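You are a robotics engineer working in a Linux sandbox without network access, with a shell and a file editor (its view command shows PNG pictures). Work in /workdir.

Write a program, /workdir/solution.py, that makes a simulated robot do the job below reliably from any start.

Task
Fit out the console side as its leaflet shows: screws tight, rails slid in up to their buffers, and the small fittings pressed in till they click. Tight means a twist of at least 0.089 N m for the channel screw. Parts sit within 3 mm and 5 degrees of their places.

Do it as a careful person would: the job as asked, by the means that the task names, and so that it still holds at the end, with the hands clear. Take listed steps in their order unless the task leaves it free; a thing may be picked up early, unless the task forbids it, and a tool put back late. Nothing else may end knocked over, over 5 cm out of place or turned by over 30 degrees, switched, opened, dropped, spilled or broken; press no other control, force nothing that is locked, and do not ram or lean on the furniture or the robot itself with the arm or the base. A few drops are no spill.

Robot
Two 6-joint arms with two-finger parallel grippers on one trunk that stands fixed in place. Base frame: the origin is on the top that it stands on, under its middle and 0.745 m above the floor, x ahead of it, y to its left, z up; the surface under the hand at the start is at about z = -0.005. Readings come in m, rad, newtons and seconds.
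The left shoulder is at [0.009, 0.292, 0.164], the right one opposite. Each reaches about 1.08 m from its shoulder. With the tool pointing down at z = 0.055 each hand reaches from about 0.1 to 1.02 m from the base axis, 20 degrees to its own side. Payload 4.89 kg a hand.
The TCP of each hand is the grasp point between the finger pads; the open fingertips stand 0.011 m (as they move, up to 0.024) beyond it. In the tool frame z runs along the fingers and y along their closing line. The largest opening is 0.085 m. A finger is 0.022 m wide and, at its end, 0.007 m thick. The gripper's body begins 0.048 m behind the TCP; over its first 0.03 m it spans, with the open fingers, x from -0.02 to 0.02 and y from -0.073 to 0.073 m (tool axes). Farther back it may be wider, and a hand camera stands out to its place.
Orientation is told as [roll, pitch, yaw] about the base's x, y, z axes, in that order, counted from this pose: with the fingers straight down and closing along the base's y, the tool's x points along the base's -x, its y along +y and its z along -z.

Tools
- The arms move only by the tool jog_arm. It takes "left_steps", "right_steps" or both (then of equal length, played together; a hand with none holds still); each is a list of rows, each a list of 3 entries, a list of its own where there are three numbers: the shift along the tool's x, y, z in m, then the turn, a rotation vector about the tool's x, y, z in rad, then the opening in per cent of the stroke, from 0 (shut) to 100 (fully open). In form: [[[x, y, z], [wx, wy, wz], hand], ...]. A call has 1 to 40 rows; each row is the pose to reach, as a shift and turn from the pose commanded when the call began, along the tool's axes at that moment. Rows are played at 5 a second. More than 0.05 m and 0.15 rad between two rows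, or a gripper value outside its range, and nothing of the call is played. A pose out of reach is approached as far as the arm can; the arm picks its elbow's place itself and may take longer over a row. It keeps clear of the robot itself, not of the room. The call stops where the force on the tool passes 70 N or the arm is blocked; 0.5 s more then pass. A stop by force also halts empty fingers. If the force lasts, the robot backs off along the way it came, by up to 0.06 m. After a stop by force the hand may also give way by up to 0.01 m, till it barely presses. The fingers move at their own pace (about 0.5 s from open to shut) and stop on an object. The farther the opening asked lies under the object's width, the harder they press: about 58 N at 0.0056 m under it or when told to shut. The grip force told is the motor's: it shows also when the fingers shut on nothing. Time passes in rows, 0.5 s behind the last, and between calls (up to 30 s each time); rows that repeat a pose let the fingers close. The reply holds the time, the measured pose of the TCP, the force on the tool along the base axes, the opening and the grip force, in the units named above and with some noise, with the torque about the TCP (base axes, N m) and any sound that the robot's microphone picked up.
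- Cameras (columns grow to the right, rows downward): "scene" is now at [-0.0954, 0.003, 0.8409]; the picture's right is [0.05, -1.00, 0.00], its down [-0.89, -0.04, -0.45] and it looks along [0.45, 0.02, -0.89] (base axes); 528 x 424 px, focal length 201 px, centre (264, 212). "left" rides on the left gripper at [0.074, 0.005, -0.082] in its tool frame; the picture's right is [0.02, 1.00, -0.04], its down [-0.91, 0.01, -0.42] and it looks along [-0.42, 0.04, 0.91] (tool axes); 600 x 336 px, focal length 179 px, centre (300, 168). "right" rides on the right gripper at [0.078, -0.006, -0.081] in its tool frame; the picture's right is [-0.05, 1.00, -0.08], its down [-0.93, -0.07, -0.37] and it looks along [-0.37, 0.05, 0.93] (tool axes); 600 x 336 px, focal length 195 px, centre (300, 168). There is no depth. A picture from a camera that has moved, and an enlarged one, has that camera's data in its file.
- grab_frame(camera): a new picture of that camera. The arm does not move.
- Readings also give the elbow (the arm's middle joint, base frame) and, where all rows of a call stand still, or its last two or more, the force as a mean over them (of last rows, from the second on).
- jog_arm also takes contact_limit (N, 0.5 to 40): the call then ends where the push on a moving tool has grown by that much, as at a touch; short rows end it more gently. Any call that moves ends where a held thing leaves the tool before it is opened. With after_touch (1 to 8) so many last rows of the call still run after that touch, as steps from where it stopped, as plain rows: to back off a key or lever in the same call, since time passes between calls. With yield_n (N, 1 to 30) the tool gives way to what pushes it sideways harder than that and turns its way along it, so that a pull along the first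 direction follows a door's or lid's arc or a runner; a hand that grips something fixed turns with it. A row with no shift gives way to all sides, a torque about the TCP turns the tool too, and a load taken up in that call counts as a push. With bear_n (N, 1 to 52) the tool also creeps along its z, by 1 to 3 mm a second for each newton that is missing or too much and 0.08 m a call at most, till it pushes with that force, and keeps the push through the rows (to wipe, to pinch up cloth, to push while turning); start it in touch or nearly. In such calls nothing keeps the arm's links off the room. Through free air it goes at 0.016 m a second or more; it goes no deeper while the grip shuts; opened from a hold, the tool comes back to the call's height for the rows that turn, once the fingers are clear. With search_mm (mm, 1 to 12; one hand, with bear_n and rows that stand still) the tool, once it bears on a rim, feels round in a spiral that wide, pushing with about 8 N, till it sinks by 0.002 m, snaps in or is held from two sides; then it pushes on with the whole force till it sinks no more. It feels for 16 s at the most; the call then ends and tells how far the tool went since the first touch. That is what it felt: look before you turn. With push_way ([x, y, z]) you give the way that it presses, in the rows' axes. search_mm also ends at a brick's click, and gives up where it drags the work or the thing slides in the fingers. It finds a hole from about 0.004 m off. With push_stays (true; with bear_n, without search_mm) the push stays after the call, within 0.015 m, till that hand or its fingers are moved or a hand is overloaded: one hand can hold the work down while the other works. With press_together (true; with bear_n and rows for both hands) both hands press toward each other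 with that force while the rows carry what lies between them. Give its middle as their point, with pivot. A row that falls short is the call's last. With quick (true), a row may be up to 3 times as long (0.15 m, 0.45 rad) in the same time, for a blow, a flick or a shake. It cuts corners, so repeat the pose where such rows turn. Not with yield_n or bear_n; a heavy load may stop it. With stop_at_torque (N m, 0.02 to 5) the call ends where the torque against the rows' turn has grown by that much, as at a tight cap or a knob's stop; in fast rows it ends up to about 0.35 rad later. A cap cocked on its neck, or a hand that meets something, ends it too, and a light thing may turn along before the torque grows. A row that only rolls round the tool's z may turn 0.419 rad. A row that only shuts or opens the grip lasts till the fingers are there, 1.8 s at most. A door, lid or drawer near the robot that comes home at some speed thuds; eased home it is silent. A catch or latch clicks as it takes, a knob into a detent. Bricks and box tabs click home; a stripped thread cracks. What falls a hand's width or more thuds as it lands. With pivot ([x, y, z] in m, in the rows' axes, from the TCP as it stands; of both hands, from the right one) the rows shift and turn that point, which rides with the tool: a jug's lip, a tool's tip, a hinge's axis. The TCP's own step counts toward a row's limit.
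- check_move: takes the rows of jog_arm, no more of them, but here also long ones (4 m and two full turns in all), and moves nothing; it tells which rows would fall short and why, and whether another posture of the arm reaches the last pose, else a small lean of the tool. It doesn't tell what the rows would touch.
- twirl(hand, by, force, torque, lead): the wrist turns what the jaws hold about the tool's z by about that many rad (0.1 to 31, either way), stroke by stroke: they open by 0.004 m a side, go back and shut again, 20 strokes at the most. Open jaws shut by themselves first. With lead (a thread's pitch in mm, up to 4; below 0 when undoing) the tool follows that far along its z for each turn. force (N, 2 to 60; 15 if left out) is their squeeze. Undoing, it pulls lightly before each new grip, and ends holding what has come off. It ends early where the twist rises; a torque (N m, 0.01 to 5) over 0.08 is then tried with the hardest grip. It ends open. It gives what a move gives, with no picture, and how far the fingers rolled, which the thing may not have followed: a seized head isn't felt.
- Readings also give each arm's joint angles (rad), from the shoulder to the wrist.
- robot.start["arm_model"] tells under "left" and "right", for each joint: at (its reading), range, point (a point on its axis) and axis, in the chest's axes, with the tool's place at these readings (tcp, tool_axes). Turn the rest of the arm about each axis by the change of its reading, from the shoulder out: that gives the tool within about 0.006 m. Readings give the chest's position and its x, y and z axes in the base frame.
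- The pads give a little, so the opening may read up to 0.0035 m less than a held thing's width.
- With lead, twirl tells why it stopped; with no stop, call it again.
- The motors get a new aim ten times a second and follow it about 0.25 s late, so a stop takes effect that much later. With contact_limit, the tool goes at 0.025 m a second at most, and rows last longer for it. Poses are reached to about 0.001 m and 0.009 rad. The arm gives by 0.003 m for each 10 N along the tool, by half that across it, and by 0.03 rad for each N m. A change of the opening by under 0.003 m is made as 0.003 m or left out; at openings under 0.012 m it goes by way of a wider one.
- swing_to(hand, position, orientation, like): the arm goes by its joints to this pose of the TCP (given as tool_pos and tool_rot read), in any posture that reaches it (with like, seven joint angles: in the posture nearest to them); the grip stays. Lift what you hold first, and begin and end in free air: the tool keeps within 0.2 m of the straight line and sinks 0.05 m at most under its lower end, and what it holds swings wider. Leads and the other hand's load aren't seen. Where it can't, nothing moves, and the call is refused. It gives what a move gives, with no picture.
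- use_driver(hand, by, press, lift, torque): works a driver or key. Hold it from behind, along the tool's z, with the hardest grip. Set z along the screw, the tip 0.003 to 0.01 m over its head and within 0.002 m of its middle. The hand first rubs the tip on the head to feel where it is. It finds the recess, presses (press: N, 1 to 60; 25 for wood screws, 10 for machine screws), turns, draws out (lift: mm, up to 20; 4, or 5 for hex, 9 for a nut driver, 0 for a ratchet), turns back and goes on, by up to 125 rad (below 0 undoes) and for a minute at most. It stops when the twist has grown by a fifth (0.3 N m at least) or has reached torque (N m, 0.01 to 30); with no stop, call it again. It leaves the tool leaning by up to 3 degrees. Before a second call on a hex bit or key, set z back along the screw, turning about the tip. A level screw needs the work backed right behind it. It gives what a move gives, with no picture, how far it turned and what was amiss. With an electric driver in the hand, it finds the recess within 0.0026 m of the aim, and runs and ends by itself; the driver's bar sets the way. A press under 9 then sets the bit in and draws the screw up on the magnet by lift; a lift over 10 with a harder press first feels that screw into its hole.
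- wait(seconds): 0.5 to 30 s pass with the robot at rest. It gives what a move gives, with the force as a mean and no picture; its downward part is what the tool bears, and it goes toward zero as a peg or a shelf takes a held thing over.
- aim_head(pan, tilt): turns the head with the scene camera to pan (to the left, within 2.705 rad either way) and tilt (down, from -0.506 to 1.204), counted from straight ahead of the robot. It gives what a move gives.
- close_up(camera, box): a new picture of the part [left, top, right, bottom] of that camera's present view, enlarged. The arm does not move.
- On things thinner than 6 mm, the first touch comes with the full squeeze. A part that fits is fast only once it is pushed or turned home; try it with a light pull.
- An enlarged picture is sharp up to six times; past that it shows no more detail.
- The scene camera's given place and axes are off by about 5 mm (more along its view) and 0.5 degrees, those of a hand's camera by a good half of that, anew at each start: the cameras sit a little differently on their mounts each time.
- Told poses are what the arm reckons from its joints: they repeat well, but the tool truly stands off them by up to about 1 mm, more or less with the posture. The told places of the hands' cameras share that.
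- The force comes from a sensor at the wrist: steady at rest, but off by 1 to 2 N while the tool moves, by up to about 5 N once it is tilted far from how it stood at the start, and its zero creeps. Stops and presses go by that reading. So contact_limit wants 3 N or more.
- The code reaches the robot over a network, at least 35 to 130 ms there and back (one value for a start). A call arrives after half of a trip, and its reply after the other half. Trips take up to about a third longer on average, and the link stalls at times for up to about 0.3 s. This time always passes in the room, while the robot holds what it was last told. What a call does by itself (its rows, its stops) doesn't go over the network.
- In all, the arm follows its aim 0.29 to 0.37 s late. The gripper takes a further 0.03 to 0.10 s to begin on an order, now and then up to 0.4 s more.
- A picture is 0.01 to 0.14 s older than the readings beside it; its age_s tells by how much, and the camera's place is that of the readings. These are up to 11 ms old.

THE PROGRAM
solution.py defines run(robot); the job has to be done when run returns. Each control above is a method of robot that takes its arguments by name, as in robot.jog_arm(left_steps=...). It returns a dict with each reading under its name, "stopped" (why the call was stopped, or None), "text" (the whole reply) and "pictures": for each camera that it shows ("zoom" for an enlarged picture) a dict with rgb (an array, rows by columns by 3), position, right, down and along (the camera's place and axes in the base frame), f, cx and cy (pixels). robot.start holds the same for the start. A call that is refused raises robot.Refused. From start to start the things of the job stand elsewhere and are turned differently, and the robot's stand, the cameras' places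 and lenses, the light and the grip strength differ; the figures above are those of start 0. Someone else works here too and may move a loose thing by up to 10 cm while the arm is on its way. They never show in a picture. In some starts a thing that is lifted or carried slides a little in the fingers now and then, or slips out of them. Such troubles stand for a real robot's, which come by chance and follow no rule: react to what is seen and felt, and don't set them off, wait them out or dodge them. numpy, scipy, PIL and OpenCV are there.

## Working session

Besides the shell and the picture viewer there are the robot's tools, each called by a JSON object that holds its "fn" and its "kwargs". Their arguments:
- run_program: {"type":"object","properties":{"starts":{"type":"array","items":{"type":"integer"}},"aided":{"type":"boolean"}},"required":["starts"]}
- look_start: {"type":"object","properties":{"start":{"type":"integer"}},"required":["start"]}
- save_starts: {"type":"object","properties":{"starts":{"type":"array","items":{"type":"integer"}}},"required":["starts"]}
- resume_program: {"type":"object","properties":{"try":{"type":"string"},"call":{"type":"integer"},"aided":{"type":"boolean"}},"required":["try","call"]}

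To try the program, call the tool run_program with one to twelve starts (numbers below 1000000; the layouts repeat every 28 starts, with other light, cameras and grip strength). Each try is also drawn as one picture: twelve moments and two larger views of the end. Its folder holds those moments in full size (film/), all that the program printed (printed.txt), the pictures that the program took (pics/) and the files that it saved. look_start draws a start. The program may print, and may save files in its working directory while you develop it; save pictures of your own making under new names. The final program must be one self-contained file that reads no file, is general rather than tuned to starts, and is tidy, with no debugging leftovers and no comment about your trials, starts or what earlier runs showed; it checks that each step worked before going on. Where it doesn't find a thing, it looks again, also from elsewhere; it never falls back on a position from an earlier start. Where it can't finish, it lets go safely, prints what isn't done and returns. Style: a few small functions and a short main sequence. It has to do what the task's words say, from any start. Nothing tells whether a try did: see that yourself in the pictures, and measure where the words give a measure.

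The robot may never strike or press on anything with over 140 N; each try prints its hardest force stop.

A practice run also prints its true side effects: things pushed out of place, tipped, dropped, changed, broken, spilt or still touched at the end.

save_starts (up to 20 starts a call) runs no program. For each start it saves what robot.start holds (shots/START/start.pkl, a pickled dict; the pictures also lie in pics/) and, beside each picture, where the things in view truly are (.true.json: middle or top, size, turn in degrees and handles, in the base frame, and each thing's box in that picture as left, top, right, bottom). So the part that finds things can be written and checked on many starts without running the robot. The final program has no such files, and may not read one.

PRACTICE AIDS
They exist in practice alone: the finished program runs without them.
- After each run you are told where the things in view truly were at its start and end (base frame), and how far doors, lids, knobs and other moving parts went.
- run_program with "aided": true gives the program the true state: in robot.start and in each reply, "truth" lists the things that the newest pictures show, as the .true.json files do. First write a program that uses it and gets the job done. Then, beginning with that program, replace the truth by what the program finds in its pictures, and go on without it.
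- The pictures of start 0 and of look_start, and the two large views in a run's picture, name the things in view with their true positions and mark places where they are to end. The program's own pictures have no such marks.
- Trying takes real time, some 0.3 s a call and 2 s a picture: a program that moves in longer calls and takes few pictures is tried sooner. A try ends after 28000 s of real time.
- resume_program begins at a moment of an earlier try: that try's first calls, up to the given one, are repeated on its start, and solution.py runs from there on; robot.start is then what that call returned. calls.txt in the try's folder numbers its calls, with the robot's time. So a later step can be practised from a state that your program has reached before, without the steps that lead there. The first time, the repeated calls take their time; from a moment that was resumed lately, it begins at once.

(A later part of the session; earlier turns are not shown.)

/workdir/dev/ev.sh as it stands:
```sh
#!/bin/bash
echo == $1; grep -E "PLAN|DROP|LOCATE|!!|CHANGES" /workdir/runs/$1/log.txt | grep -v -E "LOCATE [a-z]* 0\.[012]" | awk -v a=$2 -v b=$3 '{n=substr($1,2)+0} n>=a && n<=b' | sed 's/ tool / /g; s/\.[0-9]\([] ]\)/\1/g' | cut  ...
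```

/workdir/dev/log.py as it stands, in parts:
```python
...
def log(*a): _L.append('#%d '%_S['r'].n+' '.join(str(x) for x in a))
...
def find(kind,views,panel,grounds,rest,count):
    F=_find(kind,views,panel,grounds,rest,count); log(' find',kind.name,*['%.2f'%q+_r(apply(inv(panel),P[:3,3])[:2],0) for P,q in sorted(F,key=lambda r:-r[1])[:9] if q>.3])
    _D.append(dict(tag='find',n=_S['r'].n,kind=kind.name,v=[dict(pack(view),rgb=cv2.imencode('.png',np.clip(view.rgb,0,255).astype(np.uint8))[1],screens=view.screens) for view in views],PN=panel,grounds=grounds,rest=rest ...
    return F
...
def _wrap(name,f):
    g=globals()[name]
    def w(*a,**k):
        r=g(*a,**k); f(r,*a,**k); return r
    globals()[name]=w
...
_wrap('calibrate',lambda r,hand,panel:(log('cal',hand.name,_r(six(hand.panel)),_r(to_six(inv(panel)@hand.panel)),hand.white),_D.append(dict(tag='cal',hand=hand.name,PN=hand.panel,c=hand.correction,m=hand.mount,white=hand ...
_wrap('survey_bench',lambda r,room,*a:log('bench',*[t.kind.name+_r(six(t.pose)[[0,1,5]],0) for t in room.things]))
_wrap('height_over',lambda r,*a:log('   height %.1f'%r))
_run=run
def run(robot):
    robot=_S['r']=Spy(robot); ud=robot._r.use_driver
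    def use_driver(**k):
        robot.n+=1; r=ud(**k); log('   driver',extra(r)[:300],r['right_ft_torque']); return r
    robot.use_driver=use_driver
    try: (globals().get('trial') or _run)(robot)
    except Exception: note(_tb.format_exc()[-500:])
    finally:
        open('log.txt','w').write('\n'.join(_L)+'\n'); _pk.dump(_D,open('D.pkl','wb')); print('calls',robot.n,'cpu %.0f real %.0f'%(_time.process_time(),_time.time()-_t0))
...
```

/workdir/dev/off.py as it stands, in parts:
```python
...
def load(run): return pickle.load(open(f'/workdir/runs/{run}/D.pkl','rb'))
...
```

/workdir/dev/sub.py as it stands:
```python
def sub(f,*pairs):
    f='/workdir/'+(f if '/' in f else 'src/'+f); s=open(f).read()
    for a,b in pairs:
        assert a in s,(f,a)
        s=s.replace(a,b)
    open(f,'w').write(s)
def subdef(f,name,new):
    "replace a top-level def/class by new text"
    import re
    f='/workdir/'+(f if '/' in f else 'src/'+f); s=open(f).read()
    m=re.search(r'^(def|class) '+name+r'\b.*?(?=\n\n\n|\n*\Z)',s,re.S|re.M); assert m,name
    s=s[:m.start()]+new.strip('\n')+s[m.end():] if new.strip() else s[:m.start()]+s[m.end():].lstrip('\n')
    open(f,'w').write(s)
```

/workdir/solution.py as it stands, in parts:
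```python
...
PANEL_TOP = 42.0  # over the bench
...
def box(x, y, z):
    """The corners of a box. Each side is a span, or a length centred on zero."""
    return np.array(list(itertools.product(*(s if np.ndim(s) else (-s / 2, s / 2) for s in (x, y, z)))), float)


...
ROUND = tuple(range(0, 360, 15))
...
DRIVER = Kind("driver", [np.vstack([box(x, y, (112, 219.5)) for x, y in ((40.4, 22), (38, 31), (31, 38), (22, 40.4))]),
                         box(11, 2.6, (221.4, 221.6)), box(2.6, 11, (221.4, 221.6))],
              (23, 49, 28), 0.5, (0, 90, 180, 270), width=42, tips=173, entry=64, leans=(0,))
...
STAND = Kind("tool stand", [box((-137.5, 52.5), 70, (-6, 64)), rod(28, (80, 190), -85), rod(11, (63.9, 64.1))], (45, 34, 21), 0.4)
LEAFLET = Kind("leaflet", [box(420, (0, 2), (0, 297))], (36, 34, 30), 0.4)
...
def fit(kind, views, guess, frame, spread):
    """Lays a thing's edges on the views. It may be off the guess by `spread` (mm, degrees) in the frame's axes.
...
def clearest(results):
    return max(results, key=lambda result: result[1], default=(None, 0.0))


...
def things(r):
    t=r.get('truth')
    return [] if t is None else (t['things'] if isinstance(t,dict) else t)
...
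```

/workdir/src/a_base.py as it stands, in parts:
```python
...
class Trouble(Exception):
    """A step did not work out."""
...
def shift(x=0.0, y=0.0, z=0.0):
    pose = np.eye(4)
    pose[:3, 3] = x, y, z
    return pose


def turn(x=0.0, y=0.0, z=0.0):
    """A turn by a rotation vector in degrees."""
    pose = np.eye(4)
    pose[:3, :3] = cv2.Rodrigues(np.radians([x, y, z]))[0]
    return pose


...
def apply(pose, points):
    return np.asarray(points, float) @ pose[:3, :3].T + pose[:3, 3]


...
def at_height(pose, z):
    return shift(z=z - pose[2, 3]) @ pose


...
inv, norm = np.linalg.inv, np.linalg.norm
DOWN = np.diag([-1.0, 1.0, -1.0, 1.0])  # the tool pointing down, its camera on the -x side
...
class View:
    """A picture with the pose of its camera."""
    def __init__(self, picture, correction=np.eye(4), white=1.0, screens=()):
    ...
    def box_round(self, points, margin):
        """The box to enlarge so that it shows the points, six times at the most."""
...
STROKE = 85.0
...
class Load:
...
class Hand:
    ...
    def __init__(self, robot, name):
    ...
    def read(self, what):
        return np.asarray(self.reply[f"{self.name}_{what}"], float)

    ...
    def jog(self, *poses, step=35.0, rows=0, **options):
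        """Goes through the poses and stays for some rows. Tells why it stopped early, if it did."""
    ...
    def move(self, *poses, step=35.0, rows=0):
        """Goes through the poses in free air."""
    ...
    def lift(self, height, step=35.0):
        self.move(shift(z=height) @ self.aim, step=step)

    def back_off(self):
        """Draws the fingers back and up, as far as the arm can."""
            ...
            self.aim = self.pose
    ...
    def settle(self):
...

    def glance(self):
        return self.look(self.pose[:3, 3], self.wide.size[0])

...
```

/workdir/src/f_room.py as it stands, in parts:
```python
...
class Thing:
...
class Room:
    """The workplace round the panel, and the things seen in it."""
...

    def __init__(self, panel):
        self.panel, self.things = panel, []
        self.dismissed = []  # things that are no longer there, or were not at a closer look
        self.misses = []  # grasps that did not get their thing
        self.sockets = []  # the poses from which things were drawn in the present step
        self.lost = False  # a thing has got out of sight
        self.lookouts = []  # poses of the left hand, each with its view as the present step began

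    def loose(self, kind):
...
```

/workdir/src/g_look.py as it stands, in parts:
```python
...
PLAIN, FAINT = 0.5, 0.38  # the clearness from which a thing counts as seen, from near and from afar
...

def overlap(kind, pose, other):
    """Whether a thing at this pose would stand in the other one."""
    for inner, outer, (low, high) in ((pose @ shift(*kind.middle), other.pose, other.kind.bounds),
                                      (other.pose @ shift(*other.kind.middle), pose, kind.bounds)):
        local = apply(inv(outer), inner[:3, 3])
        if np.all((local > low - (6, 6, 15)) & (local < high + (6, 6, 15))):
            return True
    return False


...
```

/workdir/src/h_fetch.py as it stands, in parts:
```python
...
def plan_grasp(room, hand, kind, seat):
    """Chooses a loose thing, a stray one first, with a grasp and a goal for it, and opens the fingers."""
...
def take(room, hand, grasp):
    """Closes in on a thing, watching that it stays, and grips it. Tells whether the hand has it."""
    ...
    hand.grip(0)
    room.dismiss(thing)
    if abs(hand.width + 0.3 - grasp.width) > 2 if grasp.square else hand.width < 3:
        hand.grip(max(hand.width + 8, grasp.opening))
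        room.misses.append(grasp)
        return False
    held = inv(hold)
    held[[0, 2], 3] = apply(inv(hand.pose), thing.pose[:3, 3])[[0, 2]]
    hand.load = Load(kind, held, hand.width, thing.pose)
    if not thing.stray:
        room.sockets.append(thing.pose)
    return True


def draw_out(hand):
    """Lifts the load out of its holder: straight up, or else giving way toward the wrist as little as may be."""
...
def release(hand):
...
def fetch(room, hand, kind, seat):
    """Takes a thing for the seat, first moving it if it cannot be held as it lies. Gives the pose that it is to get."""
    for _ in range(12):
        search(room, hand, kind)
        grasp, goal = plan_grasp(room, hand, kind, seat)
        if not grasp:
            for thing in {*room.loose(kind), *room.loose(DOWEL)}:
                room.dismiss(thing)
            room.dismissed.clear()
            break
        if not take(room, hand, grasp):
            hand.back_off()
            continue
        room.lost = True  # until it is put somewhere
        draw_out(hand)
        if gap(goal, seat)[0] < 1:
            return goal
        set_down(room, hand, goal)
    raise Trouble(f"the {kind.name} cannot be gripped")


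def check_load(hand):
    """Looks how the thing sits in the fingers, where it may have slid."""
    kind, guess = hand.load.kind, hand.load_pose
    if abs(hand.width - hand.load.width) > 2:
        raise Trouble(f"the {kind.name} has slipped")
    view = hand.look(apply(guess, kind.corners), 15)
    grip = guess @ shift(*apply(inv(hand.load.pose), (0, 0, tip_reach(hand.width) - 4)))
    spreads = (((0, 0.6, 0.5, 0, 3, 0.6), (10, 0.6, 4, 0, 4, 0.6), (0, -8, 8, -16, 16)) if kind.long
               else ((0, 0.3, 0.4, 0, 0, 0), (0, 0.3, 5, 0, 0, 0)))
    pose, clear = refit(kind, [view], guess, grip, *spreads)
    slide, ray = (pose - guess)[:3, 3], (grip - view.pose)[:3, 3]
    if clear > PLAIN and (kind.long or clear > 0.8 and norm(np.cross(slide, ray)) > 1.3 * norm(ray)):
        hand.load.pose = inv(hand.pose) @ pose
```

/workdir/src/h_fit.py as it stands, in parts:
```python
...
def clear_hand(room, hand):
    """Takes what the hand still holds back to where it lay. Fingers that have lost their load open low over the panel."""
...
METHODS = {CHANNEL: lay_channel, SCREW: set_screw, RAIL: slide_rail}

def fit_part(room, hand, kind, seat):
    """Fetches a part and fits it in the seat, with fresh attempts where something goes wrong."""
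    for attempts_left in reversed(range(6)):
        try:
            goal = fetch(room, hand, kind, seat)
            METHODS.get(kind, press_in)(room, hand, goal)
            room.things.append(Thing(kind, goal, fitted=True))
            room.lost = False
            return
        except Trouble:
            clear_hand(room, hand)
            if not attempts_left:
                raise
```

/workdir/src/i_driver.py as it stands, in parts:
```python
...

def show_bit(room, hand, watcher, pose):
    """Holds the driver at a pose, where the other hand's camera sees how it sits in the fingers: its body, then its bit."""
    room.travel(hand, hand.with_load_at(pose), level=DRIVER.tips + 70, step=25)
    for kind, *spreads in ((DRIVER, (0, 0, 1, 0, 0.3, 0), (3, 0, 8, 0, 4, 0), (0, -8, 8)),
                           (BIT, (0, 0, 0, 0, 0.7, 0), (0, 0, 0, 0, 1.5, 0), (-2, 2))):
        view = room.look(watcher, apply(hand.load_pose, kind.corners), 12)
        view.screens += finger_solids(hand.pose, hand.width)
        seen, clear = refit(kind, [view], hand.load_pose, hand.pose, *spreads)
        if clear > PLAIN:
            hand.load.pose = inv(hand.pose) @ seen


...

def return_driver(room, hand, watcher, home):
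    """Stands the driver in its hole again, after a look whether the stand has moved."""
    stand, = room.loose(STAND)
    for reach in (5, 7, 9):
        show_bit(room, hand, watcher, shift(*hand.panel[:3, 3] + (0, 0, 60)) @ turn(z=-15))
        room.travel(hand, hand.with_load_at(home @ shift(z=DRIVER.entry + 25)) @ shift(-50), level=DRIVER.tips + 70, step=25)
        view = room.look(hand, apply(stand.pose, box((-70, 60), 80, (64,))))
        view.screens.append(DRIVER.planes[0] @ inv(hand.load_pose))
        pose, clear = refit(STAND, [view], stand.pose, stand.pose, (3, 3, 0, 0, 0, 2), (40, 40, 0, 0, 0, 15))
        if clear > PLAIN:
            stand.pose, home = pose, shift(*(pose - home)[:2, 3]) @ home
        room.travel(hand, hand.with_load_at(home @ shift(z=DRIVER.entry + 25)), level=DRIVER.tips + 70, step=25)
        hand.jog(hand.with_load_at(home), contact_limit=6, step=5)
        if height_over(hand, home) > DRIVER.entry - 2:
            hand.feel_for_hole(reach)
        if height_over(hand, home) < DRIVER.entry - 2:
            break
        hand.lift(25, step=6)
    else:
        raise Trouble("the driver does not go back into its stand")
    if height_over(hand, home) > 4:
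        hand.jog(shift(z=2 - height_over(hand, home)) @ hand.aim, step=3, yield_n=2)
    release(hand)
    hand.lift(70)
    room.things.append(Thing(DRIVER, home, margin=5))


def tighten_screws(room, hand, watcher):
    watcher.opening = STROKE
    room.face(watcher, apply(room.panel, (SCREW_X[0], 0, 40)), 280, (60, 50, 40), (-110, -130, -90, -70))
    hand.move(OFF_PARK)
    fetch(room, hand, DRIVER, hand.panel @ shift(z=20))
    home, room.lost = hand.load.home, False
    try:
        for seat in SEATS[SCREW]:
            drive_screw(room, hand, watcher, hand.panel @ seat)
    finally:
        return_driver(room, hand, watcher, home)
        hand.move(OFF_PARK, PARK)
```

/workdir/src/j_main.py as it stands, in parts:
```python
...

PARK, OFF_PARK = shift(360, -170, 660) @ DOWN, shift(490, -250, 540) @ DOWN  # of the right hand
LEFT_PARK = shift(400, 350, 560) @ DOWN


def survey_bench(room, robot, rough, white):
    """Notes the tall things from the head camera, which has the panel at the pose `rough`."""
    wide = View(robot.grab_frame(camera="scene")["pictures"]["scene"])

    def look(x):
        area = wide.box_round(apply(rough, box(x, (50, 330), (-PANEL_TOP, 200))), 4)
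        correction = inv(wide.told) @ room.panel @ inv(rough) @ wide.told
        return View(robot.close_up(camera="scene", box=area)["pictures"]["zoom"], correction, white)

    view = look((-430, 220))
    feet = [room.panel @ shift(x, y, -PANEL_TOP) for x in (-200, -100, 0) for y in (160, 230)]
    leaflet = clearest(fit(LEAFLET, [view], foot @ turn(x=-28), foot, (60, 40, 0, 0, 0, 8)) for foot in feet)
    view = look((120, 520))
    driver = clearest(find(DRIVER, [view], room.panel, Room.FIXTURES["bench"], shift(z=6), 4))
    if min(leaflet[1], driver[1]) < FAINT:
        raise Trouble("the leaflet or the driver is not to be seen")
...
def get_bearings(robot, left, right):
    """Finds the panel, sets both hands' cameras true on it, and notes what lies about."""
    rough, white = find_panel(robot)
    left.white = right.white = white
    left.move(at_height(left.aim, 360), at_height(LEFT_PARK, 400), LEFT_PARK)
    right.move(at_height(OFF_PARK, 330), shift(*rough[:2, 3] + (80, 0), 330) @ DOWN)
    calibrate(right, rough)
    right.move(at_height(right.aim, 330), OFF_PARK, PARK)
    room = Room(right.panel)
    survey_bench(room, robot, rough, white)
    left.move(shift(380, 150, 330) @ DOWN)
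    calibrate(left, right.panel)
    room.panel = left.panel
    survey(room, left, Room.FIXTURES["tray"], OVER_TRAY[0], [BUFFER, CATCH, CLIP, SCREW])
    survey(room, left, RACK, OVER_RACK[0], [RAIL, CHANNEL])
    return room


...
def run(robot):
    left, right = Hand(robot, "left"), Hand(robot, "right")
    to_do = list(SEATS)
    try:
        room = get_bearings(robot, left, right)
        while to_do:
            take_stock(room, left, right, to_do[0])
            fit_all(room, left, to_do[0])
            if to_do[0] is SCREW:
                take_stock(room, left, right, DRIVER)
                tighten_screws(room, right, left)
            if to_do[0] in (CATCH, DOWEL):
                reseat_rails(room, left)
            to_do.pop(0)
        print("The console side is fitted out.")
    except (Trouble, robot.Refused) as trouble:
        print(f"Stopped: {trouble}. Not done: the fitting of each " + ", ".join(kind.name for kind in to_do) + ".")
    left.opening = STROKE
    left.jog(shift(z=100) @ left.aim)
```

```bash
cd /workdir && cp -r src bak/src_ctx8a && cat > /tmp/e.py <<'EOF'
exec(open('/workdir/dev/sub.py').read())
subdef('h_fit.py','fit_part','''
def fit_part(room, hand, kind, seat, attempts=6):
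    """Fetches a part and fits it in the seat, with fresh attempts where something goes wrong."""
    for attempt in range(attempts):
        try:
            if attempt:
                clear_hand(room, hand)
            goal = fetch(room, hand, kind, seat)
            METHODS.get(kind, press_in)(room, hand, goal)
            break
        except Trouble:
            if attempt + 1 == attempts:
                raise
    room.things.append(Thing(kind, goal, fitted=True))
    room.lost = False
''')
sub('h_fetch.py',('''    hand.load = Load(kind, held, hand.width, thing.pose)
    if not thing.stray:
        room.sockets.append(thing.pose)
    return True''','''    hand.load = Load(kind, held, hand.width, thing.pose)
    return True'''),
('''        room.lost = True  # until it is put somewhere
''','''        room.lost = True  # until it is put somewhere
        if not grasp.thing.stray:
            room.sockets.append(grasp.thing.pose)
'''),
('''    kind, guess = hand.load.kind, hand.load_pose
    if abs(hand.width - hand.load.width) > 2:
        raise Trouble(f"the {kind.name} has slipped")
''','''    hand.check_grip()
    kind, guess = hand.load.kind, hand.load_pose
'''))
sub('a_base.py',('''    def glance(self):''','''    def check_grip(self):
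        if abs(self.width - self.load.width) > 2:
            raise Trouble(f"the {self.load.kind.name} has slipped")

    def glance(self):'''))
sub('f_room.py',('''    def __init__(self, panel):
        self.panel, self.things = panel, []
''','''    def __init__(self, panel, head_error=np.eye(4)):
        self.panel, self.things = panel, []
        self.head_error = head_error  # from where the head camera has a thing to where it is
'''))
sub('g_look.py',('''def overlap(kind''','''def head_views(room, hand, x):
    """Enlarged views of the bench behind the panel over a span of x: from the head as it stands, then turned aside."""
    for pan in (None, 0.2, -0.2):
        if pan:
            hand.robot.aim_head(pan=pan, tilt=1.0)
        wide = View(hand.robot.grab_frame(camera="scene")["pictures"]["scene"])
        area = wide.box_round(apply(inv(room.head_error) @ room.panel, box(x, (50, 330), (-PANEL_TOP, 200))), 4)
        picture = hand.robot.close_up(camera="scene", box=area)["pictures"]["zoom"]
        yield View(picture, inv(wide.told) @ room.head_error @ wide.told, hand.white)


def find_leaflet(room, hand):
    feet = [room.panel @ shift(x, y, -PANEL_TOP) for x in (-200, -100, 0) for y in (160, 230)]
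    for view in head_views(room, hand, (-430, 220)):
        pose, clear = clearest(fit(LEAFLET, [view], foot @ turn(x=-28), foot, (60, 40, 0, 0, 0, 8)) for foot in feet)
        if clear > FAINT:
            room.things.append(Thing(LEAFLET, pose, margin=8))
            return
    raise Trouble("the leaflet is not to be seen")


def find_driver(room, hand):
    """Notes where the driver stands, and how its stand is turned."""
    for view in head_views(room, hand, (120, 520)):
        pose, clear = clearest(find(DRIVER, [view], room.panel, Room.FIXTURES["bench"], shift(z=6), 4))
        if clear > FAINT:
            pose, _ = clearest(fit(STAND, [view], pose @ turn(z=a), pose, (4, 4, 0, 0, 0, 20)) for a in ROUND[::2])
            room.things = [thing for thing in room.things if thing.kind not in (STAND, DRIVER)]
            room.things += [Thing(kind, pose, margin=8) for kind in (STAND, DRIVER)]
            return
    raise Trouble("the driver is not to be seen")


def overlap(kind'''))
subdef('j_main.py','survey_bench','')
sub('j_main.py',('''    room = Room(right.panel)
    survey_bench(room, robot, rough, white)
''','''    room = Room(right.panel, right.panel @ inv(rough))
    find_leaflet(room, right)
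    find_driver(room, right)
'''),
('''PARK, OFF_PARK = shift(360, -170, 660) @ DOWN, shift(490, -250, 540) @ DOWN  # of the right hand
''',''),
('''def run(robot):''','''def stand_down(hand):
    """Sets down what the hand may still hold, and draws the hand clear of the work."""
    hand.settle()
    hand.aim = hand.pose
    if hand.load and hand.width > 3:
        hand.jog(at_height(hand.aim, 0), contact_limit=6, step=5)
        release(hand)
    if hand.pose[2, 3] < 300:
        hand.back_off()
        hand.opening = STROKE
        hand.jog(shift(z=75) @ hand.aim)


def run(robot):'''),
('''    left.opening = STROKE
    left.jog(shift(z=100) @ left.aim)
''','''    stand_down(right)
    stand_down(left)
'''))
sub('i_driver.py',('''def show_bit(''','''PARK, OFF_PARK = shift(360, -170, 660) @ DOWN, shift(490, -250, 540) @ DOWN  # of the right hand


def fetch_driver(room, hand):
    """Draws the driver out of its stand, looking for it anew if it is not where it was."""
    for _ in range(5):
        hand.move(OFF_PARK)
        grasp, _ = plan_grasp(room, hand, DRIVER, hand.panel @ shift(z=20))
        if grasp and take(room, hand, grasp):
            return draw_out(hand)
        if grasp:
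            hand.lift(70)
        if not (grasp and room.loose(DRIVER)):
            hand.move(OFF_PARK, PARK)
            find_driver(room, hand)
    raise Trouble("the driver cannot be gripped")


def show_bit('''),
('''level=DRIVER.tips + 70, step=25)
    for kind, *spreads''','''level=DRIVER.tips + 70, step=25)
    hand.check_grip()
    for kind, *spreads'''),
('''def return_driver(room, hand, watcher, home):''','''def return_driver(room, hand, watcher):'''),
('''    stand, = room.loose(STAND)
''','''    stand, home = room.loose(STAND)[0], hand.load.home
'''),
('''    hand.lift(70)
    room.things.append(Thing(DRIVER, home, margin=5))
''','''    hand.lift(70)
    hand.move(OFF_PARK, PARK)
    room.things.append(Thing(DRIVER, home, margin=5))
'''),
('''    hand.move(OFF_PARK)
    fetch(room, hand, DRIVER, hand.panel @ shift(z=20))
    home, room.lost = hand.load.home, False
''','''    fetch_driver(room, hand)
'''),
('''        return_driver(room, hand, watcher, home)
        hand.move(OFF_PARK, PARK)''','''        return_driver(room, hand, watcher)'''))
sub('dev/log.py',("_wrap('survey_bench'","_wrap('find_driver'"))
EOF
python3 /tmp/e.py && ./build.sh dev/log.py && python3 -m pyflakes solution.py 2>/dev/null | head; cat src/i_driver.py | sed -n 1,40p
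```

```text
# ---------------------------------------------------------------- the driver

PARK, OFF_PARK = shift(360, -170, 660) @ DOWN, shift(490, -250, 540) @ DOWN  # of the right hand


def fetch_driver(room, hand):
    """Draws the driver out of its stand, looking for it anew if it is not where it was."""
    for _ in range(5):
        hand.move(OFF_PARK)
        grasp, _ = plan_grasp(room, hand, DRIVER, hand.panel @ shift(z=20))
        if grasp and take(room, hand, grasp):
            return draw_out(hand)
        if grasp:
            hand.lift(70)
        if not (grasp and room.loose(DRIVER)):
            hand.move(OFF_PARK, PARK)
            find_driver(room, hand)
    raise Trouble("the driver cannot be gripped")


def show_bit(room, hand, watcher, pose):
    """Holds the driver at a pose, where the other hand's camera sees how it sits in the fingers: its body, then its bit."""
    room.travel(hand, hand.with_load_at(pose), level=DRIVER.tips + 70, step=25)
    hand.check_grip()
    for kind, *spreads in ((DRIVER, (0, 0, 1, 0, 0.3, 0), (3, 0, 8, 0, 4, 0), (0, -8, 8)),
                           (BIT, (0, 0, 0, 0, 0.7, 0), (0, 0, 0, 0, 1.5, 0), (-2, 2))):
        view = room.look(watcher, apply(hand.load_pose, kind.corners), 12)
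        view.screens += finger_solids(hand.pose, hand.width)
        seen, clear = refit(kind, [view], hand.load_pose, hand.pose, *spreads)
        if clear > PLAIN:
            hand.load.pose = inv(hand.pose) @ seen


def drive_screw(room, hand, watcher, seat):
    """Runs a screw down till the driver's clutch clicks with the head on the channel's floor."""
    axis, head = shift(*seat[:3, 3]) @ turn(z=-15), SCREW.bounds[1][2]
    for _ in range(3):
        show_bit(room, hand, watcher, axis @ shift(z=40))
```

{"fn": "run_program", "kwargs": {"starts": [19], "aided": true}}

```text
start 19: the program ran to its end; ended at 1302 s after 846 calls; force stops 0; side effects: none; picture: runs/052_start19/film.png
truly, at the start (base frame, m): runner channel middle [0.209, 0.388, 0.006], turned -94.0 degrees; runner rail middle [0.364, 0.377, 0.015], turned -94.0 degrees; runner channel middle [0.291, 0.388, 0.006], turned -100.0 degrees; runner rail middle [0.424, 0.383, 0.015], turned -91.0 degrees; runner buffer middle [0.27, -0.145, 0.02], turned -93.0 degrees; release catch middle [0.307, -0.207, 0.014], turned -93.0 degrees; panel clip middle [0.26, -0.265, 0.014], turned -3.0 degrees; runner buffer middle [0.271, -0.185, 0.02], turned -82.0 degrees; release catch middle [0.303, -0.297, 0.014], turned -93.0 degrees; panel clip middle [0.257, -0.33, 0.014], turned -3.0 degrees; electric cross screwdriver middle [0.492, -0.27, 0.152], turned -74.0 degrees; way bar (green end pushed in: it drives in; red: o middle [0.487, -0.271, 0.102], slid to 0.005 (shut -0.005, open 0.005); cross screwdriver middle [0.47, -0.189, 0.094], turned -74.0 degrees; electric cross screwdriver shaft middle [0.493, -0.27, 0.048], turned to 0.1 degrees (shut 0.0, open 360.0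); tool block middle [0.481, -0.228, 0.028], turned -74.0 degrees; console side leaflet middle [0.578, 0.165, 0.126], turned -86.0 degrees
truly, at the end (base frame, m): runner channel middle [0.344, 0.083, 0.039], turned -92.0 degrees; runner rail middle [0.254, 0.096, 0.051], turned -92.0 degrees; runner channel middle [0.254, 0.087, 0.039], turned -92.0 degrees; runner rail middle [0.344, 0.092, 0.051], turned -92.0 degrees; runner buffer middle [0.25, -0.026, 0.049], turned -92.0 degrees; release catch middle [0.256, 0.146, 0.055], turned -92.0 degrees; panel clip middle [0.248, -0.065, 0.041], turned 88.0 degrees; runner buffer middle [0.339, -0.03, 0.048], turned -93.0 degrees; release catch middle [0.346, 0.142, 0.055], turned -92.0 degrees; panel clip middle [0.338, -0.069, 0.041], turned 88.0 degrees; fluted dowel middle [0.41, 0.169, 0.038], turned -92.0 degrees; fluted dowel middle [0.405, 0.059, 0.038], turned -92.0 degrees; fluted dowel middle [0.4, -0.051, 0.038], turned -91.0 degrees; console side leaflet middle [0.578, 0.165, 0.126], turned -86.0 degrees; console side middle [0.298, 0.064, 0.026], turned -92.0 degrees; cross screwdriver middle [0.47, -0.189, 0.094], turned -74.0 degrees
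truly, parts that move: way bar (green end pushed in: it drives in; red: o slides from -5 (shut) to 5 (open) mm: 5 at the start, 5 to 5 on the way, 5 at the end; electric cross screwdriver shaft turns from 0 (shut) to 360 (open) degrees: 0.1 at the start, 0.1 to 0.1 on the way, 0.1 at the end
The console side is fitted out.
calls 846 cpu 69 real 1444
```

View /workdir/runs/052_start19/film.png

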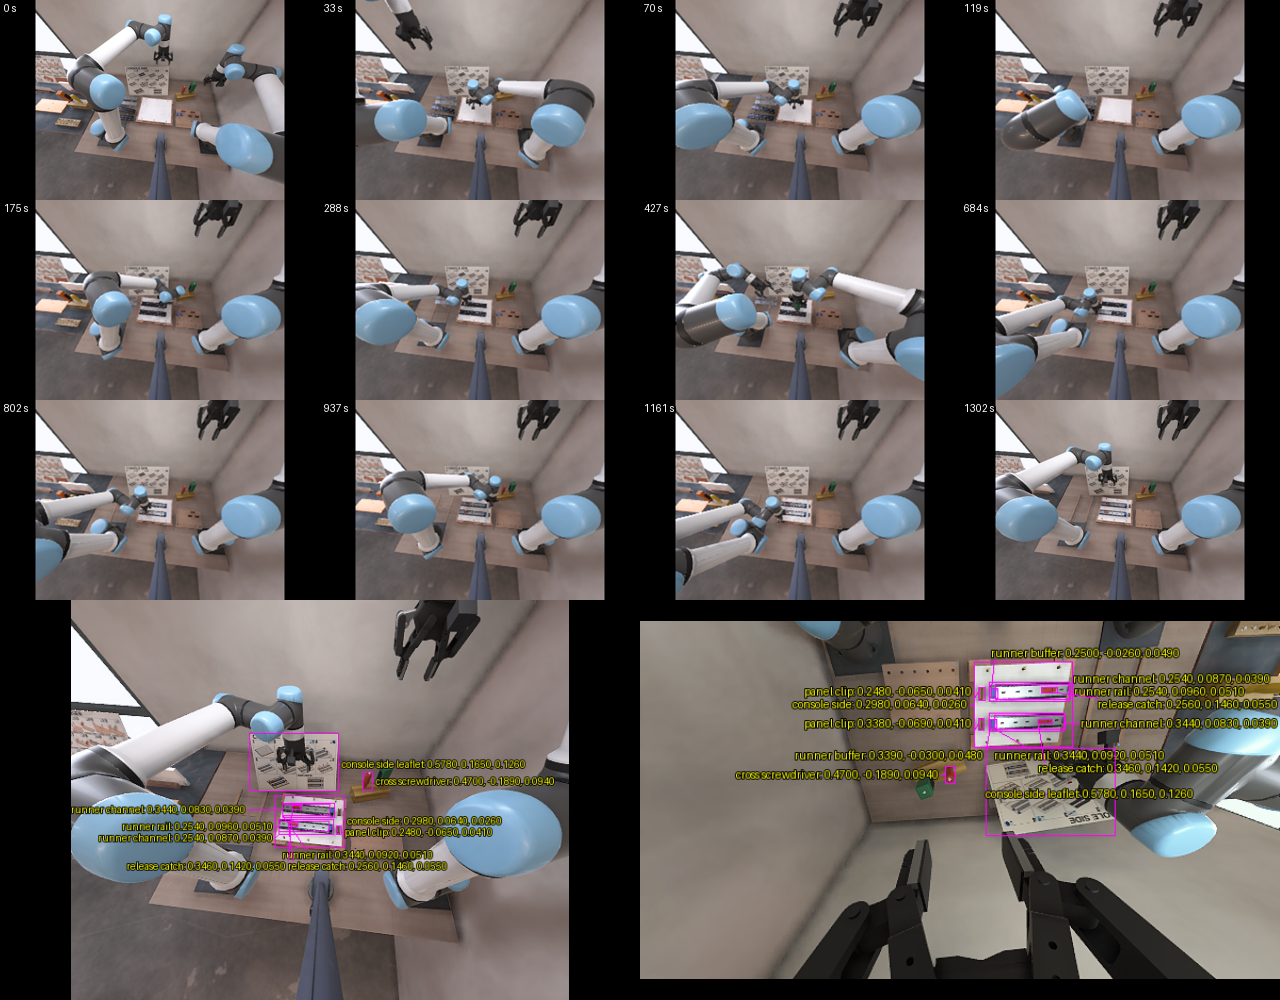

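```bash
cd /workdir; dev/ev.sh 052_start19 0 900 | cut -c1-110; grep driver runs/052_start19/log.txt | grep -v show_bit | cut -c1-330
```

```text
== 052_start19
#93 PLAN channel at [-323 -20 -33 0 -8] [-320 -21 -8 20 172] c22 w45 goal [-21 -45 0 0 -0] [-18 -45 25 20 -180
#132 PLAN channel at [-321 -102 -33 0 -1] [-260 -103 -8 30 -1] c43 w45 goal [-21 45 0 0 -0] [40 45 25 30 0]
#168 PLAN screw at [239 -73 -32 0 15] [239 -73 2 0 15] c0 w9 goal [-91 -45 0 0 -0] [-91 -45 34 0 -0]
#189 PLAN screw at [289 -73 -32 0 15] [289 -73 2 0 15] c0 w9 goal [24 -45 0 0 -0] [24 -45 34 0 -0]
#210 PLAN screw at [339 -73 -32 0 15] [339 -73 2 0 15] c0 w9 goal [-91 45 0 0 -0] [-91 45 34 0 -0]
#231 PLAN screw at [389 -73 -32 0 15] [389 -73 2 0 15] c0 w9 goal [24 45 0 0 -0] [24 45 34 0 -0]
#265 PLAN driver at [323 209 -36 0 108] [323 209 159 0 108] c1 w42 goal [-1 0 20 0 90] [-1 0 215 0 90]
#338 PLAN buffer at [209 -20 -26 0 1] [209 -20 10 0 1] c1 w26 goal [92 -45 2 0 -0] [92 -45 39 0 -0]
#369 PLAN buffer at [249 -17 -26 0 11] [249 -17 10 0 11] c0 w26 goal [92 45 2 0 -0] [92 45 39 0 -0]
#411 PLAN rail at [-315 54 -33 0 -2] [-330 54 -10 0 -2] c1 w38 goal [-30 -45 2 0 -0] [-45 -45 26 0 -0]
#451 PLAN rail at [-324 113 -33 0 2] [-339 113 -10 0 2] c1 w38 goal [-30 45 2 0 -0] [-45 45 26 0 -0]
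#489 PLAN catch at [269 19 -26 0 -0] [269 19 -0 0 -0] c1 w12 goal [-80 -45 15 0 0] [-80 -45 40 0 0]
#521 PLAN catch at [359 19 -26 0 1] [359 19 -0 0 1] c1 w12 goal [-80 45 15 0 0] [-80 45 40 0 0]
#558 PLAN clip at [329 -25 -26 0 1] [329 -25 4 0 1] c1 w16 goal [131 -45 0 0 90] [131 -45 30 0 90]
#590 PLAN clip at [394 -25 -26 0 1] [394 -25 4 0 1] c1 w16 goal [131 45 0 0 90] [131 45 30 0 90]
#637 PLAN dowel at [216 -115 -38 0 15] [216 -115 4 0 15] c0 w8 goal [-110 107 -12 0 15] [-110 107 30 0 15]
#668 PLAN dowel at [256 -115 -38 0 15] [256 -115 4 0 15] c0 w8 goal [0 107 -12 0 15] [0 107 30 0 15]
#700 PLAN dowel at [295 -115 -38 0 15] [295 -115 4 0 15] c0 w8 goal [110 107 -12 0 15] [110 107 30 0 15]
#732 PLAN dowel at [335 -114 -38 0 15] [335 -114 4 0 15] c0 w8 goal [-110 -107 -12 0 15] [-110 -107 30 0 15]
#764 PLAN dowel at [375 -114 -38 0 15] [375 -114 4 0 15] c0 w8 goal [0 -107 -12 0 15] [0 -107 30 0 15]
#807 PLAN dowel at [417 -115 -38 0 -30] [414 -113 5 10 150] c14 w8 goal [110 -107 -12 0 -30] [106 -105 31 10 1
#33  find driver 0.93[325 205] 0.89[324 205]
#33 bench leaflet[485 160 -86] tool stand[494 -267 -74] driver[494 -267 -74]
#260 PART driver
#265 PLAN driver at [323 209 -36 0 108] tool [323 209 159 0 108] c1 w42 goal [-1 0 20 0 90] tool [-1 0 215 0 90]
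#268   spot driver 0.91 [-3.0 -2.5 0.0 0.0 0.0 -0.1] true[0.8 0.1 -0.7 -89.9]t0
#270   spot driver 0.73 [-0.3 -0.3 0.0 0.0 0.0 -0.1] true[1.1 0.4 -0.7 -89.8]t0
#282    driver heard: click | turned: 0.0 | stopped: the twist has grown [0.02, -0.01, 0.13]
#291    driver heard: click | turned: 0.0 | stopped: the twist has grown [0.06, -0.04, 0.11]
#300    driver heard: click | turned: 0.0 | stopped: the twist has grown [0.05, 0.0, 0.12]
#309    driver heard: click | turned: 0.0 | stopped: the twist has grown [0.05, -0.02, 0.15]
#319   return_driver tool stand 0.98 [2.2 -1.1 0.0 0.0 0.0 -0.2] true[-42.3 -0.5 -0.7 0.2]t0
```

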